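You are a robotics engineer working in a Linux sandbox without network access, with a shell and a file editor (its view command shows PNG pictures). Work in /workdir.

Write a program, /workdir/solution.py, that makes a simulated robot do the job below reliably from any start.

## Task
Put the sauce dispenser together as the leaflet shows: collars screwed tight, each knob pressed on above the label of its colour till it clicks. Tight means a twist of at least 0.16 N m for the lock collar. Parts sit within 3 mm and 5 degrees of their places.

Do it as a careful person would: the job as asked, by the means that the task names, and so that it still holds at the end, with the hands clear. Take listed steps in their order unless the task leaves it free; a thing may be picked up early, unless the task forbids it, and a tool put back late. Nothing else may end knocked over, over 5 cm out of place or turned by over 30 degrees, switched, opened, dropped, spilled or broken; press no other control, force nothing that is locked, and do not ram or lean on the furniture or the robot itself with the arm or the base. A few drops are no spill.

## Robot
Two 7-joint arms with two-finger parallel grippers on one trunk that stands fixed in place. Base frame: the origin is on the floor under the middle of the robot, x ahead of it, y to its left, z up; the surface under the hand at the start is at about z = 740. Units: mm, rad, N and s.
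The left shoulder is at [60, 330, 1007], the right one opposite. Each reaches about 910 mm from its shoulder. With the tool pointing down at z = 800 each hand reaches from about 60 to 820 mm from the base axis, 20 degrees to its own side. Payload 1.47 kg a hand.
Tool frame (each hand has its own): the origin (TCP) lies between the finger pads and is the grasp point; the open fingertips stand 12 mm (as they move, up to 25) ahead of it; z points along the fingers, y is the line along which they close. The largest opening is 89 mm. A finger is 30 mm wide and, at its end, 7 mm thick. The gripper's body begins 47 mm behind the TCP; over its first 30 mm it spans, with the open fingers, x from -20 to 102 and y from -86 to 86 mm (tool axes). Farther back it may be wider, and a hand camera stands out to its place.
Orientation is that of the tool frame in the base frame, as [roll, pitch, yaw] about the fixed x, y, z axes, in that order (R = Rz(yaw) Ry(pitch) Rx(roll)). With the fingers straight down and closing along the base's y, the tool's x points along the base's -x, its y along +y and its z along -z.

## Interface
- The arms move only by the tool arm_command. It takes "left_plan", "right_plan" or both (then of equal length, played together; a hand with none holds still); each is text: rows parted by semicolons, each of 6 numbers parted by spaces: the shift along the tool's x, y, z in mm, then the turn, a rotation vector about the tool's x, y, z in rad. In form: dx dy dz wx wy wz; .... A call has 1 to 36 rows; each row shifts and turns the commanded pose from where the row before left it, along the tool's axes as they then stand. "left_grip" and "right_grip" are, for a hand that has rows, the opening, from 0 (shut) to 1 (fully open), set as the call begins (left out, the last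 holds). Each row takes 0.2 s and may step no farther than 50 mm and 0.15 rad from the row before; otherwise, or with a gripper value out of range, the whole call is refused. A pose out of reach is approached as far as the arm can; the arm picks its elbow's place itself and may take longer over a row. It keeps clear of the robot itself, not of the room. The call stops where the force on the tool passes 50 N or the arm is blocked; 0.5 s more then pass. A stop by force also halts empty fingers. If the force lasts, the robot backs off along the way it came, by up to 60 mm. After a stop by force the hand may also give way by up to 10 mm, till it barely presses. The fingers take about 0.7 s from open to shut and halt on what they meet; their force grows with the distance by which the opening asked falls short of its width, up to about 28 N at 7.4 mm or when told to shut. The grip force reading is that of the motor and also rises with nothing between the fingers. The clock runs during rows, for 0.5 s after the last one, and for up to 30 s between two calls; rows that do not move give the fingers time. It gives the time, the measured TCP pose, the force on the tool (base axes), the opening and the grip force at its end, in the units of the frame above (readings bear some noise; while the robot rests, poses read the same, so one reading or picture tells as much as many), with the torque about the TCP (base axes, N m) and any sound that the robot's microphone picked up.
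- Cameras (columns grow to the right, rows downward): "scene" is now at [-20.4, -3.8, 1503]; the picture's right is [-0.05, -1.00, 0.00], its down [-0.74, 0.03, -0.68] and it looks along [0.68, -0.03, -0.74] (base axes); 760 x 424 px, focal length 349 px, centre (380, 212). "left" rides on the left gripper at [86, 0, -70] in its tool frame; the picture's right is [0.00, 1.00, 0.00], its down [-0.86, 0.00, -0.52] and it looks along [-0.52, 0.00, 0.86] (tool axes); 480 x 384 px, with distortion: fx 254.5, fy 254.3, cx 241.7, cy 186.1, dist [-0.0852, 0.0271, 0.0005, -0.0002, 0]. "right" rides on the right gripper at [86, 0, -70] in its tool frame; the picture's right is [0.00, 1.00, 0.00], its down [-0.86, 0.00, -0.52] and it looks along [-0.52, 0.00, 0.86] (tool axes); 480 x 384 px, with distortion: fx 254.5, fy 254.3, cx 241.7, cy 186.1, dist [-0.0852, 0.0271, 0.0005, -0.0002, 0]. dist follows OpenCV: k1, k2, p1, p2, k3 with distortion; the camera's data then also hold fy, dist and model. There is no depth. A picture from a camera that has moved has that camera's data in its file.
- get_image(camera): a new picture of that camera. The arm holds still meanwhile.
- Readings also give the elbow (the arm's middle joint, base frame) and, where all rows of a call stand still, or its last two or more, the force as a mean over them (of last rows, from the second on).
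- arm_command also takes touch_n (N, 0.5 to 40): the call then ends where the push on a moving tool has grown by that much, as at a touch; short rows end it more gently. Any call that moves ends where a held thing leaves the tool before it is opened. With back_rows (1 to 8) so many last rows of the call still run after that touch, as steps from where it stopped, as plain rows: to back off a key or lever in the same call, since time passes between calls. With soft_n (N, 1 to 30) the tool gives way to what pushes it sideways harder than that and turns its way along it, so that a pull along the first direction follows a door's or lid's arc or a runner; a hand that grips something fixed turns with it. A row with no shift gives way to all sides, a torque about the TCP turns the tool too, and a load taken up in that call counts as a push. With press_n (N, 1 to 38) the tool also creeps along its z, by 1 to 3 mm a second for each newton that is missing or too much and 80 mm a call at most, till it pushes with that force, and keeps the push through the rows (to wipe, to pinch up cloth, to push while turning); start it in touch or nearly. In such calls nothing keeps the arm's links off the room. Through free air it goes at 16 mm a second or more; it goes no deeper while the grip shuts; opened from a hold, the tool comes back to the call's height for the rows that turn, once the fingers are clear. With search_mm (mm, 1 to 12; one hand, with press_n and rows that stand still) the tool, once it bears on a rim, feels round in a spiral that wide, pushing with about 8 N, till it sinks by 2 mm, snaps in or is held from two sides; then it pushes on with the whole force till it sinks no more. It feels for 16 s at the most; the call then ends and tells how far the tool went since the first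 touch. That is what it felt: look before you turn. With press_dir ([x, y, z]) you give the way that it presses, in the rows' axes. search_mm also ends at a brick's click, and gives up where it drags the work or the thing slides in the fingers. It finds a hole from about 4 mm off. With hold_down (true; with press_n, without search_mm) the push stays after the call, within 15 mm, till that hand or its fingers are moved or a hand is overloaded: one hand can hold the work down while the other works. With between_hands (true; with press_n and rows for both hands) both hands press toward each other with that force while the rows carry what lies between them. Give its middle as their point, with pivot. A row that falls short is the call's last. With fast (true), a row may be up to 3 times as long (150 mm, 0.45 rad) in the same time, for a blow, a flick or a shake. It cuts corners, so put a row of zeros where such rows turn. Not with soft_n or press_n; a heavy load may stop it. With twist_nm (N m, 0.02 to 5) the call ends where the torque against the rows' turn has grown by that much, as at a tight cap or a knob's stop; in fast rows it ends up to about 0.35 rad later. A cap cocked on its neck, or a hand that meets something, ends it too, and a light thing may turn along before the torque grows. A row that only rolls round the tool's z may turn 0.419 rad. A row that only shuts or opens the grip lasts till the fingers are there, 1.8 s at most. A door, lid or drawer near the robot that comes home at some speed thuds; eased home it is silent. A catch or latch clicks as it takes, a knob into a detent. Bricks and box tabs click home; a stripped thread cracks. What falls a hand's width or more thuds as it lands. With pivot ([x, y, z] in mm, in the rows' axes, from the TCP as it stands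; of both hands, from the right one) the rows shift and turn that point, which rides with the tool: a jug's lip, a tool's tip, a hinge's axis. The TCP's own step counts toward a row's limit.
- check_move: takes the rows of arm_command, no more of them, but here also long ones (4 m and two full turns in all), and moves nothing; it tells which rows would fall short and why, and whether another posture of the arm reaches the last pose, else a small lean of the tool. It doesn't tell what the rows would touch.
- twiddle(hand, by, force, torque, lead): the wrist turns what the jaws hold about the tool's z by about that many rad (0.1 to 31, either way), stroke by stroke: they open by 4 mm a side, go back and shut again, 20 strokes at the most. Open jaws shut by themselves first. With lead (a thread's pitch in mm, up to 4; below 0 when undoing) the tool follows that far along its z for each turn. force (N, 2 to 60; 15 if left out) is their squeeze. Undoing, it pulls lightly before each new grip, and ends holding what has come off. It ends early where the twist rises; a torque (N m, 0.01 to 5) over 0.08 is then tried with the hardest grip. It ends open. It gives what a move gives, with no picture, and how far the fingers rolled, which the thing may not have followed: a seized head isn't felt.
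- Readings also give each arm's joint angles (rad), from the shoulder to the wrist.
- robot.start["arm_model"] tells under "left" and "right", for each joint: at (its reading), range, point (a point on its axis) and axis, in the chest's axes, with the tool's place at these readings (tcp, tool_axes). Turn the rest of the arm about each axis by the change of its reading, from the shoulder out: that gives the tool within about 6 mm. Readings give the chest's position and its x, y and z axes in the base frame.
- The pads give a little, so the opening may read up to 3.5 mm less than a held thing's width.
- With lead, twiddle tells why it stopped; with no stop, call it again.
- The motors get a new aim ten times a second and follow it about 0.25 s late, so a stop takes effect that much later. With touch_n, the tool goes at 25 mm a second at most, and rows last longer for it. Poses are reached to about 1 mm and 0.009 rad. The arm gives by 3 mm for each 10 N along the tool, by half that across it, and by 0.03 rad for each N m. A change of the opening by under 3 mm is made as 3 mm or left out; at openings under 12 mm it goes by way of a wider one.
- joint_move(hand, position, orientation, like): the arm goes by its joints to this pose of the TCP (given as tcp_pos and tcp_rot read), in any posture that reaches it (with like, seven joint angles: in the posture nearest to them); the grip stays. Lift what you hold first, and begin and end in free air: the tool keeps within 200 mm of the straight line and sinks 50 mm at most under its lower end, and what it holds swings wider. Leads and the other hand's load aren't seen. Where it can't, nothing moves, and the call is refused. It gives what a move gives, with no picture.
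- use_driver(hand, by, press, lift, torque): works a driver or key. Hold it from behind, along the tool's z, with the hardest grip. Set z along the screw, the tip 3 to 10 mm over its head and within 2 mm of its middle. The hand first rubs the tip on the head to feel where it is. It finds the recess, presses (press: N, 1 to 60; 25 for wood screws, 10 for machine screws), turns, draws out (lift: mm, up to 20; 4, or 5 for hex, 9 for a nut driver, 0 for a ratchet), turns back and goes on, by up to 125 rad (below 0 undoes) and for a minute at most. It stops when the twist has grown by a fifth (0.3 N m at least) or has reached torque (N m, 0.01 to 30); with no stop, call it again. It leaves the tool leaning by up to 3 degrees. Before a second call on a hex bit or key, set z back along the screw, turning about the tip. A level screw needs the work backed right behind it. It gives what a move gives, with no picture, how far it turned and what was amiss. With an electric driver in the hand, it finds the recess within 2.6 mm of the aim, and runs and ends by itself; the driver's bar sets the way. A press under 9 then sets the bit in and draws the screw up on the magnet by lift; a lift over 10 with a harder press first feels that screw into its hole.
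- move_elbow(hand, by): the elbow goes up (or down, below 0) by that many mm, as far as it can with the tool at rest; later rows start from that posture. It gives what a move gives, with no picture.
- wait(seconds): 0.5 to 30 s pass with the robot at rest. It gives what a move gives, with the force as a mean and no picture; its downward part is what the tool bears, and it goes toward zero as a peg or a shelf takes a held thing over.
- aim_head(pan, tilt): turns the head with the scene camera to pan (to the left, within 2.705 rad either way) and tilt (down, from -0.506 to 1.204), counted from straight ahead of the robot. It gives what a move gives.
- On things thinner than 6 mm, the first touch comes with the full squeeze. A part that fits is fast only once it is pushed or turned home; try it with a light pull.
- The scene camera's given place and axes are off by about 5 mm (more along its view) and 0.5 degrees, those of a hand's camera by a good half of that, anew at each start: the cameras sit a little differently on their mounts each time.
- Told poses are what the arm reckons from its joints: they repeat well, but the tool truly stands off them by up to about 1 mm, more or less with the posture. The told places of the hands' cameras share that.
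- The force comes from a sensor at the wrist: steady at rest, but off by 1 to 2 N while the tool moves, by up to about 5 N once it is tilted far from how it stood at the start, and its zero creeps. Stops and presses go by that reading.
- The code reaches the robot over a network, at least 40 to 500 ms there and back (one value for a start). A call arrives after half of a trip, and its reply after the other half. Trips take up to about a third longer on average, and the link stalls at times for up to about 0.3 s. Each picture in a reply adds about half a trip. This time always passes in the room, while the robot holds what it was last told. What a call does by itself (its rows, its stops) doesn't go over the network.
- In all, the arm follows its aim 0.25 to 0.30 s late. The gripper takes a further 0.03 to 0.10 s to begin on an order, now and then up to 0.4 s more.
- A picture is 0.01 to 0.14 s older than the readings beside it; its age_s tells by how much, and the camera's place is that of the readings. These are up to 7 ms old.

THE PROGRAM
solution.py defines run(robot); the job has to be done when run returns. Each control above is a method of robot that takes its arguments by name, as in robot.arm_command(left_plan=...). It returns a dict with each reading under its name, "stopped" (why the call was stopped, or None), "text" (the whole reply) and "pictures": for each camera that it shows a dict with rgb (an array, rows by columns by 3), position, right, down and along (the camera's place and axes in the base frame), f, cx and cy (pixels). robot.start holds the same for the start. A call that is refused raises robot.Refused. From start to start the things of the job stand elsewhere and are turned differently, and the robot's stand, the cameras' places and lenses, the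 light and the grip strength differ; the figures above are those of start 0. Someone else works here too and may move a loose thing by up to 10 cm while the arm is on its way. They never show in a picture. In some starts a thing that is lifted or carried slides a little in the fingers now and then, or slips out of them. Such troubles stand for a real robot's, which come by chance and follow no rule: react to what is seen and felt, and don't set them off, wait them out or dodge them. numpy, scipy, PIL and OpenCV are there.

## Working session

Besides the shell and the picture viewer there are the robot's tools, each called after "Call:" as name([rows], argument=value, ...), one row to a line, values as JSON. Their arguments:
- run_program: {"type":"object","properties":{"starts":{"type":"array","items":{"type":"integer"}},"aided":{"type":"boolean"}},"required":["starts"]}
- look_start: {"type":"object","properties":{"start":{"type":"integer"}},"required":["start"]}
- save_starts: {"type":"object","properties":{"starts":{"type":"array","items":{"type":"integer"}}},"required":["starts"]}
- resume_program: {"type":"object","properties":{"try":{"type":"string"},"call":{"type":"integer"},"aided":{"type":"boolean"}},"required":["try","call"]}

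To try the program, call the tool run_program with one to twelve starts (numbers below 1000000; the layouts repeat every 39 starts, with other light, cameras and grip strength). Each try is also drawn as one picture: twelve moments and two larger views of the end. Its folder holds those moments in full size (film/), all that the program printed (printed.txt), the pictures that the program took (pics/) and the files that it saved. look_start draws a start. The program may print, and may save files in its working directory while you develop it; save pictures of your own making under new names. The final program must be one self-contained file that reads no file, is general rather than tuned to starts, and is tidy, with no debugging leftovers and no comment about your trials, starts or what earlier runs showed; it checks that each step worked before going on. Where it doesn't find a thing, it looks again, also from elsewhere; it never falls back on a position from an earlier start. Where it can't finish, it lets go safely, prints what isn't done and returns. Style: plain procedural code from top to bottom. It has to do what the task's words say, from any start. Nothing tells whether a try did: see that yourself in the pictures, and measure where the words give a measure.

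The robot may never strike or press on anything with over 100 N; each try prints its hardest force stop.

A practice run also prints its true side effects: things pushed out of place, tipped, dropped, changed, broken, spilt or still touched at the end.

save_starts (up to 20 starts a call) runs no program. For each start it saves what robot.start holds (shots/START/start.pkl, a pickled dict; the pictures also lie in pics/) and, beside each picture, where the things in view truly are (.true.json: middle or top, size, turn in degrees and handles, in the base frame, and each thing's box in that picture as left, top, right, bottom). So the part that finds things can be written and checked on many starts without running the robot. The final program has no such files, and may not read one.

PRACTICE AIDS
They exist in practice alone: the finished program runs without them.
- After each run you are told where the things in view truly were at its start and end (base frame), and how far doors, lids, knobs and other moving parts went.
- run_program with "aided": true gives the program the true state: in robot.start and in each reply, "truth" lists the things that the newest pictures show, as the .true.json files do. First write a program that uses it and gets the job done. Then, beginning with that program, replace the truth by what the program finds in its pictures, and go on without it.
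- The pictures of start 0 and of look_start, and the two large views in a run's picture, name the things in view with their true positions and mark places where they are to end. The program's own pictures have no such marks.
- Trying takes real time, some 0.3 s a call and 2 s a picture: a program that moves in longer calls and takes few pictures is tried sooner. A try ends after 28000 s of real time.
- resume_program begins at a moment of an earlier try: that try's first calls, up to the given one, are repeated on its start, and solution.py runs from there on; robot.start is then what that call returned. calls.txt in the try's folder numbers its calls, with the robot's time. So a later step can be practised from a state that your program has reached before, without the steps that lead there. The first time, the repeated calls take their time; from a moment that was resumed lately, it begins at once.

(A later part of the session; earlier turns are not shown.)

View /tmp/m.png

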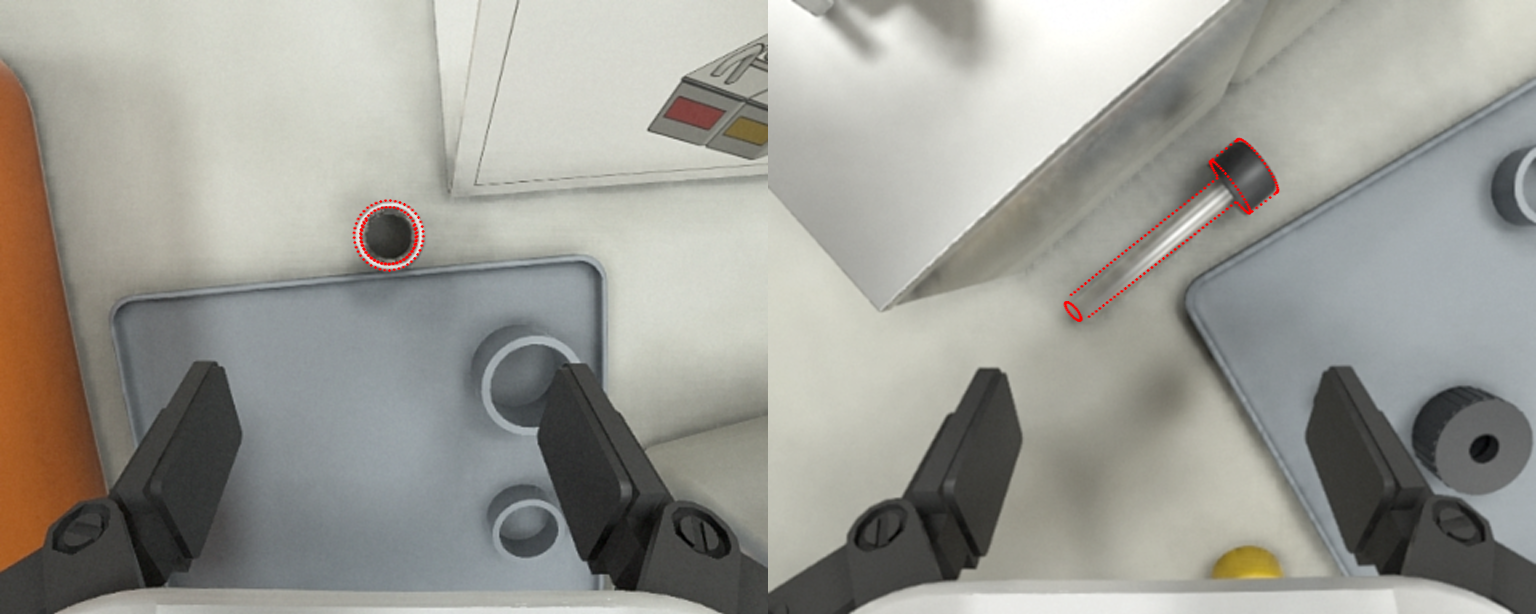

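```bash
cd /workdir; ls; wc -l src/*; ls runs | tail -30
```

```text
__pycache__
pics
runs
shots
solution.py
src
start0
tools
   61 src/a_head.py
   79 src/b_geom.py
  110 src/c_models.py
  140 src/d_see.py
  424 src/e_find.py
  306 src/f_move.py
  864 src/g_task.py
 1984 total
025_start2
025_start24
025_start3
025_start4
025_start5
025_start7
026_start55
026_start59
026_start60
026_start61
026_start62
026_start64
026_start65
026_start66
026_start67
026_start68
026_start69
026_start70
027_start55
027_start59
027_start61
027_start62
027_start64
027_start65
027_start66
027_start68
027_start71
027_start72
027_start74
027_start75
```

```bash
cd /workdir; cat src/a_head.py src/b_geom.py src/c_models.py
```

```text
"""Assemble the two-well sauce dispenser as its leaflet shows.

Each arm builds the pump whose knob lies on its side. Parts are found and measured by matching the outlines of
simple solid models to the hand cameras' pictures. Units are mm, rad and N; poses are 4 x 4 matrices.
"""
import cv2
import numpy as np
from scipy.spatial.transform import Rotation

SIDE = {"left": 1, "right": -1}
OTHER = {"left": "right", "right": "left"}
TABLE = 740.0
STEPS = ("lid", "barrel", "ball", "spring", "plunger", "collar", "knob")

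# width: the opening that the jaws read on the part. tips: heights over its foot at which the fingertips may be.
# seat: the height of its foot over the table when it is in place. rest: that height when the hand lets go of it.
PARTS = {
    "lid": {"width": 11.9, "height": 65, "tips": (26,), "seat": 80, "rest": 80},
    "barrel": {"width": 32.8, "height": 110, "tips": (90, 93), "seat": 17, "rest": 17},
    "ball": {"width": 15.5, "height": 16, "tips": (2, 4, 5.5), "seat": 25, "rest": 129},
    "spring": {"width": 23.8, "height": 40, "tips": (22, 26), "seat": 47, "rest": 109},
    "plunger": {"width": 11.9, "height": 95, "tips": (62, 68), "seat": 87, "rest": 87},
    "collar": {"width": 43.5, "height": 17, "tips": (2, 5, 7.5), "seat": 115, "rest": 121},
    "knob": {"width": 35.6, "height": 23, "tips": (3, 6, 8), "seat": 172, "rest": 174},
}

# The narrow places that each part passes on its way down: the thing that it meets there, how high the part's foot
# then is over that thing's foot, the play to each side, and the step by which a part that sticks there is turned.
GATES = {
    "lid": [("body", 88, 1.2, 0.006)],
    "barrel": [("lid", 12, 0.8, 0), ("lid", -51, 1.0, 0.035)],
    "ball": [("barrel", 110, 5, 0)],
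    "spring": [("barrel", 110, 1.2, 0)],
    "plunger": [("barrel", 110, 0.8, 0)],
    "collar": [("plunger", 95, 1.2, 0), ("barrel", 110, 0.7, 0)],
    "knob": [("plunger", 95, 0.9, 0)],
}

# The collar's thread: how far it leads for each radian, and by how much it turns till it is tight.
THREAD_LEAD = 3.0 / (2 * np.pi)
THREAD_TURN = 4 * np.pi

# The ways in which a part may rest: how far it is tipped, and how high its foot then is over the floor.
UPRIGHT = (0.0, 0.0)
ON_SIDE = {"barrel": (1.524, 16.8), "spring": (np.pi / 2, 12), "plunger": (1.657, 13.8),
           "collar": (np.pi / 2, 22.1), "knob": (1.7, 17.7)}
UPSIDE_DOWN = {"collar": (np.pi, 17), "knob": (np.pi, 22)}
# How far a part that leans on something may be tipped, and how it is turned about its own axis.
LEANS = {"lid": [(tilt, spin) for tilt in (0.35, 0.6, 0.85, 1.1) for spin in (0, np.pi / 2)],
         "barrel": [(tilt, 0) for tilt in (0.55, 0.8, 1.05, 1.3, 1.85, 2.1)],
         "plunger": [(tilt, 0) for tilt in (0.55, 0.8, 1.05, 1.3, 1.9, 2.15, 2.4)]}
# Where along its axis a fallen part may be gripped.
FALLEN_GRIPS = {"barrel": (55, 44, 98, 22), "spring": (22, 28), "plunger": (48, 62, 34, 78),
                "collar": (8.5,), "knob": (9.5,)}

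# What is known at the moment: the robot, its last reading, the cameras' mounts and where the things are.
JOB = {}


class Trouble(Exception):
    """A step did not go as planned."""


# ---------------------------------------------------------------- geometry

def frame(position, yaw=0.0):
    pose = np.eye(4)
    pose[:3, :3] = Rotation.from_euler("z", yaw).as_matrix()
    pose[:3, 3] = position
    return pose


def motion(step):
    """The pose of a shift (first three numbers) and a rotation vector (last three)."""
    pose = np.eye(4)
    pose[:3, :3] = Rotation.from_rotvec(step[3:]).as_matrix()
    pose[:3, 3] = step[:3]
    return pose


def step_between(a, b):
    change = np.linalg.inv(a) @ b
    return np.r_[change[:3, 3], Rotation.from_matrix(change[:3, :3]).as_rotvec()]


def place(pose, points):
    return np.asarray(points, float) @ pose[:3, :3].T + pose[:3, 3]


def unit(vectors):
    return vectors / (np.linalg.norm(vectors, axis=-1, keepdims=True) + 1e-9)


def yaw_of(pose):
    return np.arctan2(pose[1, 0], pose[0, 0])


def tilt_of(pose):
    return np.arccos(np.clip(pose[2, 2], -1, 1))


def is_standing(pose):
    return tilt_of(pose) < 0.12


def is_lying(pose):
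    return abs(pose[2, 2]) < 0.5


def raised(pose, by):
    return frame((0, 0, by)) @ pose


def at_height(pose, z):
    return raised(pose, z - pose[2, 3])


def wrap(angle, period=2 * np.pi):
    return (angle + period / 2) % period - period / 2


def distance_to(solids, points):
    """Signed distance to the nearest of some cylinders (r, z0, z1) and boxes (x0, x1, y0, y1, z0, z1)."""
    x, y, z = np.moveaxis(points, -1, 0)
    nearest = np.full(x.shape, 1e3)
    for solid in solids:
        if len(solid) == 3:
            gaps = [np.hypot(x, y) - solid[0]]
        else:
            gaps = [np.maximum(solid[0] - x, x - solid[1]), np.maximum(solid[2] - y, y - solid[3])]
        gaps = np.array(gaps + [np.maximum(solid[-2] - z, z - solid[-1])])
        outside = np.sqrt((np.maximum(gaps, 0) ** 2).sum(0))
        nearest = np.minimum(nearest, outside + np.minimum(gaps.max(0), 0))
    return nearest


def box_points(box, spacing=1e3):
    """Points all over a box; with no spacing, its corners."""
    axes = [np.linspace(a, b, 1 + int(np.ceil(abs(b - a) / spacing))) for a, b in np.reshape(box, (3, 2))]
    return np.stack(np.meshgrid(*axes), -1).reshape(-1, 3)


# ---------------------------------------------------------------- models
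# An edge is a list of rows: point, tangent, thickness. With a thickness it is the middle line of a round rod of
# that radius, and shows as the two sides of the rod. Every part has its origin under its foot and z up.

def ring(radius, z, thickness=0.0, spacing=1.5):
    a = np.linspace(0, 2 * np.pi, max(16, int(2 * np.pi * radius / spacing)), endpoint=False)
    flat = np.zeros_like(a)
    return np.c_[radius * np.cos(a), radius * np.sin(a), flat + z, -np.sin(a), np.cos(a), flat, flat + thickness]


def line(a, b, thickness=0.0, spacing=2.0):
    a, b = np.array(a, float), np.array(b, float)
    count = max(2, int(np.linalg.norm(b - a) / spacing))
    points = a + (b - a) * ((np.arange(count) + 0.5) / count)[:, None]
    return np.c_[points, np.tile(np.r_[unit(b - a), thickness], (count, 1))]


def rectangle(x0, x1, y0, y1, z, corner=1.0, thickness=0.0, spacing=2.0):
    sides = [line((x0 + corner, y, z), (x1 - corner, y, z), thickness, spacing) for y in (y0, y1)]
    ends = [line((x, y0 + corner, z), (x, y1 - corner, z), thickness, spacing) for x in (x0, x1)]
    return np.vstack(sides + ends)


def rod(radius, z0, z1, spacing=2.0):
    return line((0, 0, z0), (0, 0, z1), radius, spacing)


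def model(edges, solids):
    return {"edges": np.vstack(edges), "solids": solids}


MODELS = {
    "body": model([rectangle(3.1, 118.4, -67.7, 67.7, 86.2, 12, 1.5, 4),
                   rectangle(-118.4, -3.1, -67.7, 67.7, 86.2, 12, 1.5, 4)], [(-120, 120, -70, 70, 0, 84)]),
    "tray": model([rectangle(-109.4, 109.4, -139.4, 139.4, 8.5, 14, 0, 5)], []),
    "lid": model([rectangle(-58, 58, -70, 70, 12, 3, 0, 3), ring(17, 12),
                  rectangle(21.5, 25.5, -20, 20, 24), rectangle(-25.5, -21.5, -20, 20, 24),
                  line((0, -52, 15), (0, -52, 46), 5.8)],
                 [(-58, 58, -70, 70, 0, 12), (21.5, 25.5, -20, 20, 12, 24), (-25.5, -21.5, -20, 20, 12, 24)]),
    "barrel": model([ring(16.8, 110), ring(13.5, 110), rod(16.75, 84, 108), rod(16.75, 2, 72), ring(16.75, 0),
                     rectangle(-20.3, 20.3, -20.3, 20.3, 82, spacing=1), rectangle(-20.3, 20.3, -20.3, 20.3, 75)],
                    [(16.6, 0, 110), (-20.3, 20.3, -20.3, 20.3, 75, 82)]),
    "ball": model([ring(0, 8, 7.8)], []),
    "spring": model([ring(10.9, 38.5, 1.1), ring(10.9, 1.5, 1.1), rod(12, 2, 38)], [(10, 0, 38)]),
    "plunger": model([ring(12.75, 0), ring(12.75, 13), rod(12.75, 0, 13), rod(5.95, 14, 92), ring(4.85, 95, spacing=1)],
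                     [(12.75, 0, 13), (5.9, 13, 92)]),
    "collar": model([ring(22.1, 0.3), ring(22.1, 17), rod(22.1, 0, 17), ring(6.9, 17)], [(22.1, 0.3, 17)]),
    "knob": model([ring(17.8, 0), rod(17.8, 0, 17), ring(15.8, 17.3, 1.9)], [(17.8, 0, 17.3), (15.5, 17, 21)]),
    "spout": model([line((0, -52, 12), (0, -52, 48), 5.5), line((0, -62, 58.5), (0, -86, 58.5), 5.5),
                    line((0, -62, 58.5), (0, -86, 58.5), 3.4)], []),
    "coils": model([ring(10.9, z, 1.0) for z in np.linspace(1.5, 38.5, 9)] + [rod(12, 2, 38)], [(9, 0, 40)]),
    "mouth": model([ring(16.8, 110), ring(13.5, 110)], []),
    "stem": model([rod(5.95, 48, 92), ring(4.85, 95, spacing=1)], [(5.9, 13, 92)]),
}

# What shows only when a part lies upside down.
UNDERSIDES = {"collar": model([ring(17.2, 0.3)], []), "knob": model([ring(6.2, 0)], [])}

# What the hand has to keep clear of, where that is more than the model's solids.
HULLS = {
    "body": [(-121, 121, -71, 71, 0, 88)],
    "tray": [(-110, -105, -140, 140, 0, 9), (105, 110, -140, 140, 0, 9),
             (-110, 110, -140, -135, 0, 9), (-110, 110, 135, 140, 0, 9)],
    "lid": MODELS["lid"]["solids"] + [(-6, 6, -98, -46, 0, 65)],
    "barrel": [(17, 0, 110), (-20, 20, -20, 20, 0, 82)],
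    "ball": [(8, 0, 16)],
    "spring": [(12, 0, 40)],
    "knob": [(18, 0, 23)],
}
TRAY_FLOOR = 4.0
# The holder rings on a tray: how far inward and how far ahead of its middle, radius and height.
HOLDERS = {"barrel": (71, 90, 21, 26), "plunger": (71, 15, 17, 14), "ball": (30, -105, 8, 8)}


def fingertip(width):
    """How far the fingertips stand ahead of the TCP at an opening."""
    return np.sqrt(55 ** 2 - (width / 2 - 9) ** 2) - 30.04


def hand_boxes(width):
    """The gripper as boxes in the tool frame: first the fingers, then links, body, camera and wrist."""
    half, tip = width / 2, fingertip(width)
    elbow_y, elbow_z = np.interp(width, (0, 26, 53, 89), (52, 66, 76, 89)), tip - 59 - 0.15 * width
    finger = [(-16, 16, half, half + 7, tip - 43, tip), (-8, 8, half + 7, half + 13, tip - 45, tip - 10)]
    links = [(-15, 15, half + 6, half + 24, tip - 65, tip - 36), (-9, 9, half + 20, elbow_y, -75, elbow_z + 6)]
    mirrored = [(x0, x1, -y1, -y0, z0, z1) for x0, x1, y0, y1, z0, z1 in finger + links]
    rest = [(-24, 24, -55, 55, -80, -47), (-40, 40, -52, 52, -170, -80), (40, 113, -18, 18, -105, -62),
            (-65, 65, -65, 65, -310, -170)]
    return finger + mirrored[:2] + links + mirrored[2:] + rest


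def hand_points(width):
    boxes = hand_boxes(width)
    return np.vstack([box_points(box, spacing) for box, spacing in zip(boxes, [7] * 4 + [15] * 7 + [35])])


FINGER_EDGES = [((14.3, 2.5, -0.6), (14.3, 6.0, -0.6)), ((11, 0.2, -2.2), (-11, 0.2, -2.2)),
                ((-14.2, 0.2, -5), (-14.2, 0.2, -34)), ((16.1, 7.1, -3), (16.1, 7.1, -9)),
                ((8.1, 14.1, -14), (8.1, 14.1, -29)), ((-15.2, 3.5, -41), (-15.2, 6, -41))]


def finger_model(width):
    edges = []
    for side in (1, -1):
        for ends in FINGER_EDGES:
            a, b = (np.array(ends) + (0, width / 2, fingertip(width))) * (1, side, 1)
            edges.append(line(a, b, spacing=1.0))
    return model(edges, [])
```

```bash
cd /workdir; cat src/d_see.py src/f_move.py
```

```text
# ---------------------------------------------------------------- measuring in pictures

def project(view, points):
    """Pixels of points given in the base frame."""
    local = place(view["to_camera"], points)
    depth = np.maximum(local[..., 2], 1.0)
    x, y = np.clip(local[..., 0] / depth, -3, 3), np.clip(local[..., 1] / depth, -3, 3)
    k1, k2, p1, p2, k3 = view["dist"]
    r2 = x * x + y * y
    gain = 1 + r2 * (k1 + r2 * (k2 + r2 * k3))
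    u = x * gain + 2 * p1 * x * y + p2 * (r2 + 2 * x * x)
    v = y * gain + p1 * (r2 + 2 * y * y) + 2 * p2 * x * y
    return np.stack([view["f"] * u + view["cx"], view["fy"] * v + view["cy"]], -1)


def sample(image, pixels, method=cv2.INTER_LINEAR):
    grid = pixels.astype(np.float32).reshape(len(pixels), -1, 2)
    values = cv2.remap(image, grid[..., 0], grid[..., 1], method, borderMode=cv2.BORDER_CONSTANT)
    return values.reshape(pixels.shape[:-1] + image.shape[2:])


def blurred(values, sigma):
    return cv2.GaussianBlur(values.astype(np.float32), (0, 0), sigma)


def make_view(picture, tool, width, mount):
    """A picture with its camera's place, and a mask of where the gripper does not hide the scene."""
    camera = tool @ mount
    view = {key: picture[key] for key in ("f", "fy", "cx", "cy", "dist", "rgb")}
    view.update(smooth=blurred(picture["rgb"], 0.6), tool=tool, width=width,
                eye=camera[:3, 3], to_camera=np.linalg.inv(camera))
    clear = np.zeros(picture["rgb"].shape[:2], np.uint8)
    clear[3:-18, 3:-3] = 1
    for box in hand_boxes(width)[:8]:
        pixels = project(view, place(tool, box_points(box, 15)))
        cv2.fillConvexPoly(clear, cv2.convexHull(np.round(pixels).astype(np.int32)), 0)
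    view["clear"] = cv2.erode(clear, None)
    return view


def shows(view, points):
    return sample(view["clear"], project(view, points), cv2.INTER_NEAREST) > 0


def outline(shape, pose, view, others=()):
    """The visible edges of a model: points and tangents in the base frame."""
    edges = shape["edges"]
    eye = place(np.linalg.inv(pose), view["eye"])
    across = np.cross(edges[:, 3:6], eye - edges[:, :3])
    reach = np.linalg.norm(across, axis=1, keepdims=True) + 1e-6
    sine = np.minimum(edges[:, 6:] / reach, 0.99)
    towards = np.cross(across, edges[:, 3:6]) / reach
    middle = edges[:, :3] + towards * edges[:, 6:] * sine
    offset = across / reach * edges[:, 6:] * np.sqrt(1 - sine ** 2)
    rods = edges[:, 6] > 0
    points = np.vstack([middle + offset, (middle - offset)[rods]])
    tangents = np.vstack([edges[:, 3:6], edges[rods, 3:6]])
    rays = unit(eye - points)
    keep = np.linalg.norm(np.cross(tangents, rays), axis=1) > 0.15
    along = points[:, None] + rays[:, None] * (np.arange(1, 26) ** 1.5)[:, None]
    keep &= distance_to(shape["solids"], along).min(1) > -0.3
    for other_solids, other_pose in list(others) + ([view["load"]] if "load" in view else []):
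        keep &= distance_to(other_solids, place(np.linalg.inv(other_pose) @ pose, along)).min(1) > -0.3
    points, tangents = place(pose, points[keep]), tangents[keep] @ pose[:3, :3].T
    if len(points):
        keep = shows(view, points)
        points, tangents = points[keep], tangents[keep]
    return points, tangents


def edge_matches(shape, pose, pivot, view, span, others=()):
    """For each outline point: how its pixel moves with steps of a pivot frame, and the picture's edges across it.

    The edges come as offsets in pixels and strengths from 0 to 1.
    """
    points, tangents = outline(shape, pose, view, others)
    if len(points) == 0:
        return np.zeros((0, 6)), np.zeros((0, 5)), np.zeros((0, 5))
    pixels = project(view, points)
    along = unit(project(view, points + 0.05 * tangents) - pixels)
    normal = along[:, ::-1] * (1, -1)
    slopes = np.stack([((project(view, points + 0.05 * axis) - pixels) * normal).sum(1) / 0.05
                       for axis in np.eye(3)], 1)
    jacobian = np.hstack([slopes @ pivot[:3, :3], np.cross(points - pivot[:3, 3], slopes) @ pivot[:3, :3]])
    offsets = np.arange(-span - 1.5, span + 1.6, 0.5)
    across = pixels[:, None] + normal[:, None] * offsets[:, None]
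    before, here, after = (sample(view["smooth"], across + along[:, None] * d, cv2.INTER_CUBIC) for d in (-1, 0, 1))
    mean = (before + here + after) / 3
    rise = np.linalg.norm(mean[:, 2:] - mean[:, :-2], axis=2)
    drift = np.linalg.norm(after - before, axis=2)[:, 2:-2] / 2
    low, mid, high = rise[:, :-2], rise[:, 1:-1], rise[:, 2:]
    peak = (mid > low) & (mid >= high) & (sample(view["clear"], across[:, 2:-2], cv2.INTER_NEAREST) > 0)
    strength = peak * mid ** 2 / (mid ** 2 + 6 * drift ** 2 + 7.0 ** 2)
    place_of = offsets[2:-2] + 0.25 * (high - low) / np.maximum(2 * mid - low - high, 1e-6) * peak
    best = np.argsort(-strength, 1)[:, :5]
    return jacobian, np.take_along_axis(place_of, best, 1), np.take_along_axis(strength, best, 1)


def agreement(matches, steps, blur):
    """For each pose step, the summed strength of the edges that the outline then lies on."""
    jacobian, offsets, strengths = matches
    misses = offsets - (steps @ jacobian.T)[..., None]
    return (strengths * np.exp(-0.5 * (misses / blur) ** 2)).max(-1).sum(-1)


def fit(shape, start, views, spread, span=6, others=(), pivot=None):
    """Refine a pose, which may be off by about `spread` in each of the six steps along the pivot's (or its own) axes.

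    Returns the pose and the share of its visible outline that lies on edges of the pictures.
    """
    spread = np.maximum(np.array(spread, float), 1e-5)
    random = np.random.default_rng(0)
    first = pivot = start if pivot is None else pivot
    inner = np.linalg.inv(pivot) @ start
    for search in (True, False, False):
        found = [edge_matches(shape, pivot @ inner, pivot, view, span if search else 3, others) for view in views]
        matches = jacobian, offsets, strengths = [np.vstack(part) for part in zip(*found)]
        if len(jacobian) < 12:
            return start, 0.0
        step = np.zeros(6)
        if search:
            few = [part[::1 + len(jacobian) // 300] for part in matches]
            scatter = spread
            for blur in (span / 4 + 0.5, span / 6 + 0.6, span / 10 + 0.7, 0.9):
                steps = np.vstack([step, step + scatter * random.standard_normal((250, 6))])
                merit = agreement(few, steps, blur) / len(few[0]) - 0.006 * ((steps / spread) ** 2).sum(1)
                elite = steps[np.argsort(-merit)[:12]]
                step, scatter = elite[0], np.sqrt(((elite - elite[0]) ** 2).mean(0))
        so_far = step_between(first, pivot)
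        for blur in (1.0, 0.9, 0.8, 0.7, 0.6, 0.6):
            misses = offsets - (jacobian @ step)[:, None]
            weights = strengths * np.exp(-0.5 * (misses / blur) ** 2)
            weights /= weights.sum(1, keepdims=True) + 0.3
            normal = (jacobian.T * weights.sum(1)) @ jacobian + np.diag(spread ** -2)
            pull = jacobian.T @ (weights * misses).sum(1) - (so_far + step) / spread ** 2
            step = step + np.linalg.solve(normal, pull)
        pivot = pivot @ motion(step)
    return pivot @ inner, float(agreement(matches, step, 0.8)) / len(jacobian)


# ---------------------------------------------------------------- moving

POINTING_DOWN = np.diag([1.0, -1.0, -1.0, 1.0])
MOST_TWIST = 2.85
CLUTTER_TOP = TABLE + 150


def command(name, **arguments):
    JOB["reading"] = getattr(JOB["robot"], name)(**arguments)
    JOB["heard"] += str(JOB["reading"].get("heard") or "")
    return JOB["reading"]


def reading(hand, name):
    return JOB["reading"]["%s_%s" % (hand, name)]


def tool_of(hand):
    pose = frame(reading(hand, "tcp_pos"))
    pose[:3, :3] = Rotation.from_euler("xyz", reading(hand, "tcp_rot")).as_matrix()
    return pose


def tool_pose(position, heading, lean=0.0, roll=0.0):
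    """Fingers down, the camera on the side of `heading`; a lean swings the fingers toward that side."""
    pose = frame(position)
    pose[:3, :3] = Rotation.from_euler("ZYX", [heading, -lean, roll]).as_matrix()
    return pose @ POINTING_DOWN


def camera_pose(position, heading, lean):
    """The tool pose that puts the hand's camera at a position."""
    return tool_pose(position, heading, lean) @ frame((-86, 0, 70))


def shoulder(hand):
    return np.array([60.0, 330.0 * SIDE[hand], 1007.0])


def bearing(hand, point):
    return np.arctan2(point[1] - shoulder(hand)[1], point[0] - shoulder(hand)[0])


def pose_numbers(hand, pose):
    """Position, heading, lean and roll; the heading lies within half a turn of the way the arm points."""
    heading, pitch, roll = Rotation.from_matrix((pose @ POINTING_DOWN)[:3, :3]).as_euler("ZYX")
    ahead = bearing(hand, pose[:3, 3])
    return np.r_[pose[:3, 3], ahead + wrap(heading - ahead), -pitch, roll]


def twist_of(hand, pose):
    return pose_numbers(hand, pose)[3] - bearing(hand, pose[:3, 3])


def spare_reach(hand, pose):
    """How much farther the arm could stretch at a pose; below 0 it is out of reach."""
    to_wrist = place(pose, (0, 0, -247)) - shoulder(hand)
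    along = to_wrist @ pose[:3, 2]
    return 640 - np.hypot(along, np.linalg.norm(to_wrist - along * pose[:3, 2]) - 76)


def row_count(hand, start, goal, pace):
    change = pose_numbers(hand, goal) - pose_numbers(hand, start)
    return int(np.ceil(1.35 * max(np.linalg.norm(change[:3]) / pace, np.abs(change[3:]).sum() / 0.14, 0.5)))


def rows_between(hand, start, goal, count):
    """Rows that ease from one pose to another."""
    first, last = pose_numbers(hand, start), pose_numbers(hand, goal)
    speeds = np.minimum(np.minimum(np.arange(count) + 0.6, count - 0.4 - np.arange(count)), max(0.2 * count, 0.6))
    poses = [start] + [tool_pose(n[:3], *n[3:]) for n in first + np.outer(speeds.cumsum() / speeds.sum(), last - first)]
    return [step_between(a, b) for a, b in zip(poses, poses[1:])]


def plan_text(rows):
    return "; ".join(" ".join("%.4f" % value for value in row) for row in rows)


def play(hand, rows, opening=None, **options):
    """Run rows on one arm, in as many calls as they need. Returns why the arm was stopped, or None."""
    if opening is not None:
        options[hand + "_grip"] = float(np.clip(opening / 88.9, 0, 1))
    for first in range(0, len(rows), 36):
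        stopped = command("arm_command", **{hand + "_plan": plan_text(rows[first:first + 36])}, **options)["stopped"]
        check_grip(hand)
        if stopped:
            return stopped
    return None


def check_grip(hand):
    if hand in JOB["held"] and abs(reading(hand, "width") - PARTS[JOB["held"][hand]["kind"]]["width"]) > 4:
        raise Trouble("the %s slipped out of the fingers" % part_leaves(hand)[1])


def held_pose(hand):
    return tool_of(hand) @ JOB["held"][hand]["pose"]


def part_leaves(hand):
    """Note that a hand no longer holds its part, and whether that happened over the part's well."""
    key = JOB["held"][hand]["key"]
    JOB["left_over_well"] = np.linalg.norm((held_pose(hand) - well_pose(key[0]))[:2, 3]) < 20
    del JOB["held"][hand]
    return key


def rows_through(hand, poses, pace=46, most=99):
    rows = []
    for start, goal in zip([tool_of(hand), *poses], poses):
        rows += rows_between(hand, start, goal, min(row_count(hand, start, goal, pace), most))
    return rows


def move(hand, *poses, pace=46, opening=None, **options):
    """Move through some poses in free air. After a push the arm's aim may be a little off: that is made up for."""
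    for goals in (poses, poses[-1:]):
        stopped = play(hand, rows_through(hand, goals, pace), opening, **options)
        if not stopped and np.linalg.norm(reading(hand, "wrist_force")) > 15:
            stopped = "it bears on something"
        miss = step_between(tool_of(hand), poses[-1])
        miss = max(np.linalg.norm(miss[:3]), 150 * np.linalg.norm(miss[3:]))
        if stopped or not 4 < miss < 35:
            break
    if stopped or miss > 10:
        raise Trouble("the arm did not get where it was sent: %s" % (stopped or "out of reach"))


def shift_rows(hand, shift, step):
    """Rows of at most some length that shift the tool by a vector of the base frame."""
    count = int(np.ceil(np.linalg.norm(shift) / step))
    return [np.r_[np.array(shift) @ tool_of(hand)[:3, :3] / count, 0, 0, 0] for _ in range(count)]


def feel_down(hand, quickly, slowly=0.0, force=4):
    """Lower the tool, the last stretch slowly, and stop at a touch. Returns whether something was touched."""
    rows = shift_rows(hand, (0, 0, -max(quickly, 0)), 4.8) + shift_rows(hand, (0, 0, -slowly), 1.2)
    return bool(play(hand, rows, touch_n=force))


def lift(hand, by, pace=20):
    move(hand, raised(tool_of(hand), by), pace=pace)


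def align(hand, goal, point):
    """Go to a pose, and correct till a point that rides with the tool is right over its place."""
    move(hand, goal, pace=12)
    for _ in range(3):
        miss = (place(goal, point) - place(tool_of(hand), point)) * (1, 1, 0)
        if np.linalg.norm(miss) < 0.4:
            break
        play(hand, shift_rows(hand, 0.55 * miss - (0, 0, 0.5), 10))


def grip(hand, opening):
    play(hand, [np.zeros(6)] * 2, opening)
    return reading(hand, "width")


def look(hand):
    picture = JOB["robot"].get_image(camera=hand)["pictures"][hand]
    return make_view(picture, tool_of(hand), reading(hand, "width"), JOB["mount"][hand])


def obstacles(skip=()):
    """Everything on the table as pairs of solids and pose."""
    found = [(hull_of(key[1]), pose) for key, pose in JOB["things"].items() if key not in skip]
    found += [([(radius, 0, height)], holder_pose(hand, kind)) for hand in SIDE
              for kind, (_, _, radius, height) in HOLDERS.items()]
    leaflet = [(165 + 32 * i, 400, -220, 220, 0, 88 * (i + 1)) for i in range(3)]
    return found + [(leaflet, station())]


def clutter_gaps(points):
    return np.hypot(clutter_gap(points), np.maximum(points[:, 2] - CLUTTER_TOP, 0))


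def gap_to(things, points):
    return min((distance_to(solids, place(np.linalg.inv(pose), points)).min() for solids, pose in things), default=1e3)


def clearance(points, things):
    """How near some points come to the things or the clutter."""
    return min(clutter_gaps(points).min(), gap_to(things, points))


def near_to(things, point, reach):
    return [(solids, pose) for solids, pose in things
            if distance_to(solids, place(np.linalg.inv(pose), [(point[0], point[1], pose[2, 3])]))[0] < reach]


def part_points(kind):
    boxes = [s if len(s) == 6 else (-s[0], s[0], -s[0], s[0], s[1], s[2]) for s in hull_of(kind)]
    return np.vstack([box_points(box, 12) for box in boxes])


def load_points(hand, opening):
    """Points all over the gripper and what it holds, in the tool frame."""
    points = [hand_points(opening)]
    if hand in JOB["held"]:
        points.append(place(JOB["held"][hand]["pose"], part_points(JOB["held"][hand]["kind"])))
    return np.vstack(points)


def within_reach(hand, pose):
    """A pose, leant outward as far as the arm needs to reach it."""
    ahead = bearing(hand, pose[:3, 3])
    for lean in np.arange(0, 0.5, 0.03):
        leant = frame(pose[:3, 3]) @ motion([0, 0, 0, lean * np.sin(ahead), -lean * np.cos(ahead), 0])
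        leant = leant @ frame(-pose[:3, 3]) @ pose
        if spare_reach(hand, leant) > 12:
            break
    return leant


def route(hand, goal, opening=None):
    """Poses that lead up, across at the lowest safe height, and down to a goal."""
    start = tool_of(hand)
    widths = {reading(hand, "width"), reading(hand, "width") if opening is None else opening}
    points = np.vstack([load_points(hand, width) for width in widths])
    things = obstacles() + [([(2000, -50, 0)], frame((0, 0, TABLE)))]
    # A lid may droop in the fingers.
    margin = 55 if JOB["held"].get(hand, {}).get("kind") == "lid" else 16

    def crossing(z):
        return [within_reach(hand, at_height(end, z)) if z > end[2, 3] + 1 else end for end in (start, goal)]

    z = min(start[2, 3], goal[2, 3])
    change = pose_numbers(hand, goal) - pose_numbers(hand, start)
    for share in np.linspace(0, 1, 2 + int(np.linalg.norm(change[:2]) / 20 + np.abs(change[3:]).sum() / 0.25)):
        near = near_to(things, start[:2, 3] + share * change[:2], 260)
        while z < 1120:
            first, last = (pose_numbers(hand, end) for end in crossing(z))
            numbers = first + share * (last - first)
            if clearance(place(at_height(tool_pose(numbers[:3], *numbers[3:]), z), points), near) > margin:
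                break
            z += 6
    return crossing(z) + [goal]


def in_reach(hand, poses):
    plan = plan_text(rows_through(hand, poses, most=9))
    return "every row is in reach" in JOB["robot"].check_move(**{hand + "_plan": plan})["text"]


def stops_to(hand, goal, opening=None):
    poses = route(hand, goal, opening)
    return [pose for pose, before in zip(poses, [tool_of(hand)] + poses) if abs(pose - before).max() > 0.02] or [goal]


def follow(hand, stops, opening, pace):
    """Move through some stops. A way down that ends close beside something is felt out."""
    points = place(stops[-1], hand_points(opening or reading(hand, "width")))
    if clutter_gaps(points).min() > 8 and gap_to(obstacles(), points) > 3:
        move(hand, *stops, pace=pace, opening=opening)
        return
    if stops[:-1]:
        move(hand, *stops[:-1], pace=pace, opening=opening)
    move(hand, stops[-1], pace=12, opening=opening, touch_n=8)


def travel(hand, goal, opening=None, pace=46):
    """Go to a pose over everything that is in the way, with the other arm out of the way.

    The shoulder can wind itself up toward its stop as it goes; then the arm starts afresh from its parking posture.
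    """
    make_way(hand)
    if in_reach(hand, stops_to(hand, goal, opening)):
        follow(hand, stops_to(hand, goal, opening), opening, pace)
        turn, lean = reading(hand, "joint angles")[:2]
        if hand in JOB["held"] or lean > 0 or abs(turn) < 2.0:
            return
    park(hand)
    if not in_reach(hand, stops_to(hand, goal, opening)):
        raise Trouble("the way is out of reach")
    follow(hand, stops_to(hand, goal, opening), opening, pace)


def make_way(hand):
    if tool_of(OTHER[hand])[1, 3] * SIDE[OTHER[hand]] < 440:
        park(OTHER[hand])


def take_posture(hand, pose, joints):
    """Go to a pose by the joints: in a posture like the given one or, failing that, like the present one."""
    for like in (joints, reading(hand, "joint angles")):
        try:
            return command("joint_move", hand=hand, position=pose[:3, 3].tolist(), like=like,
                           orientation=Rotation.from_matrix(pose[:3, :3]).as_euler("xyz").tolist())
        except JOB["robot"].Refused:
            continue
    return None


def park(hand):
    """Hold a hand high and to the side. If it is empty, the arm also goes back to its usual posture."""
    pose = tool_pose((570, 470 * SIDE[hand], 1060), 0.0)
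    stops = stops_to(hand, pose)
    clear_way = in_reach(hand, stops)
    play(hand, rows_through(hand, stops if clear_way else [within_reach(hand, at_height(tool_of(hand), 1020))]))
    turn, lean, _, _, forearm, wrist, _ = reading(hand, "joint angles")
    usual = clear_way and abs(turn) < 1.5 and lean > 0 and abs(forearm) < 1.5 and wrist > 0
    if not usual and hand not in JOB["held"] and tool_of(hand)[2, 3] > 990:
        take_posture(hand, pose, [0.2, 0.3, -0.5, 1.5, 0.2, 1.4, -0.3])
```

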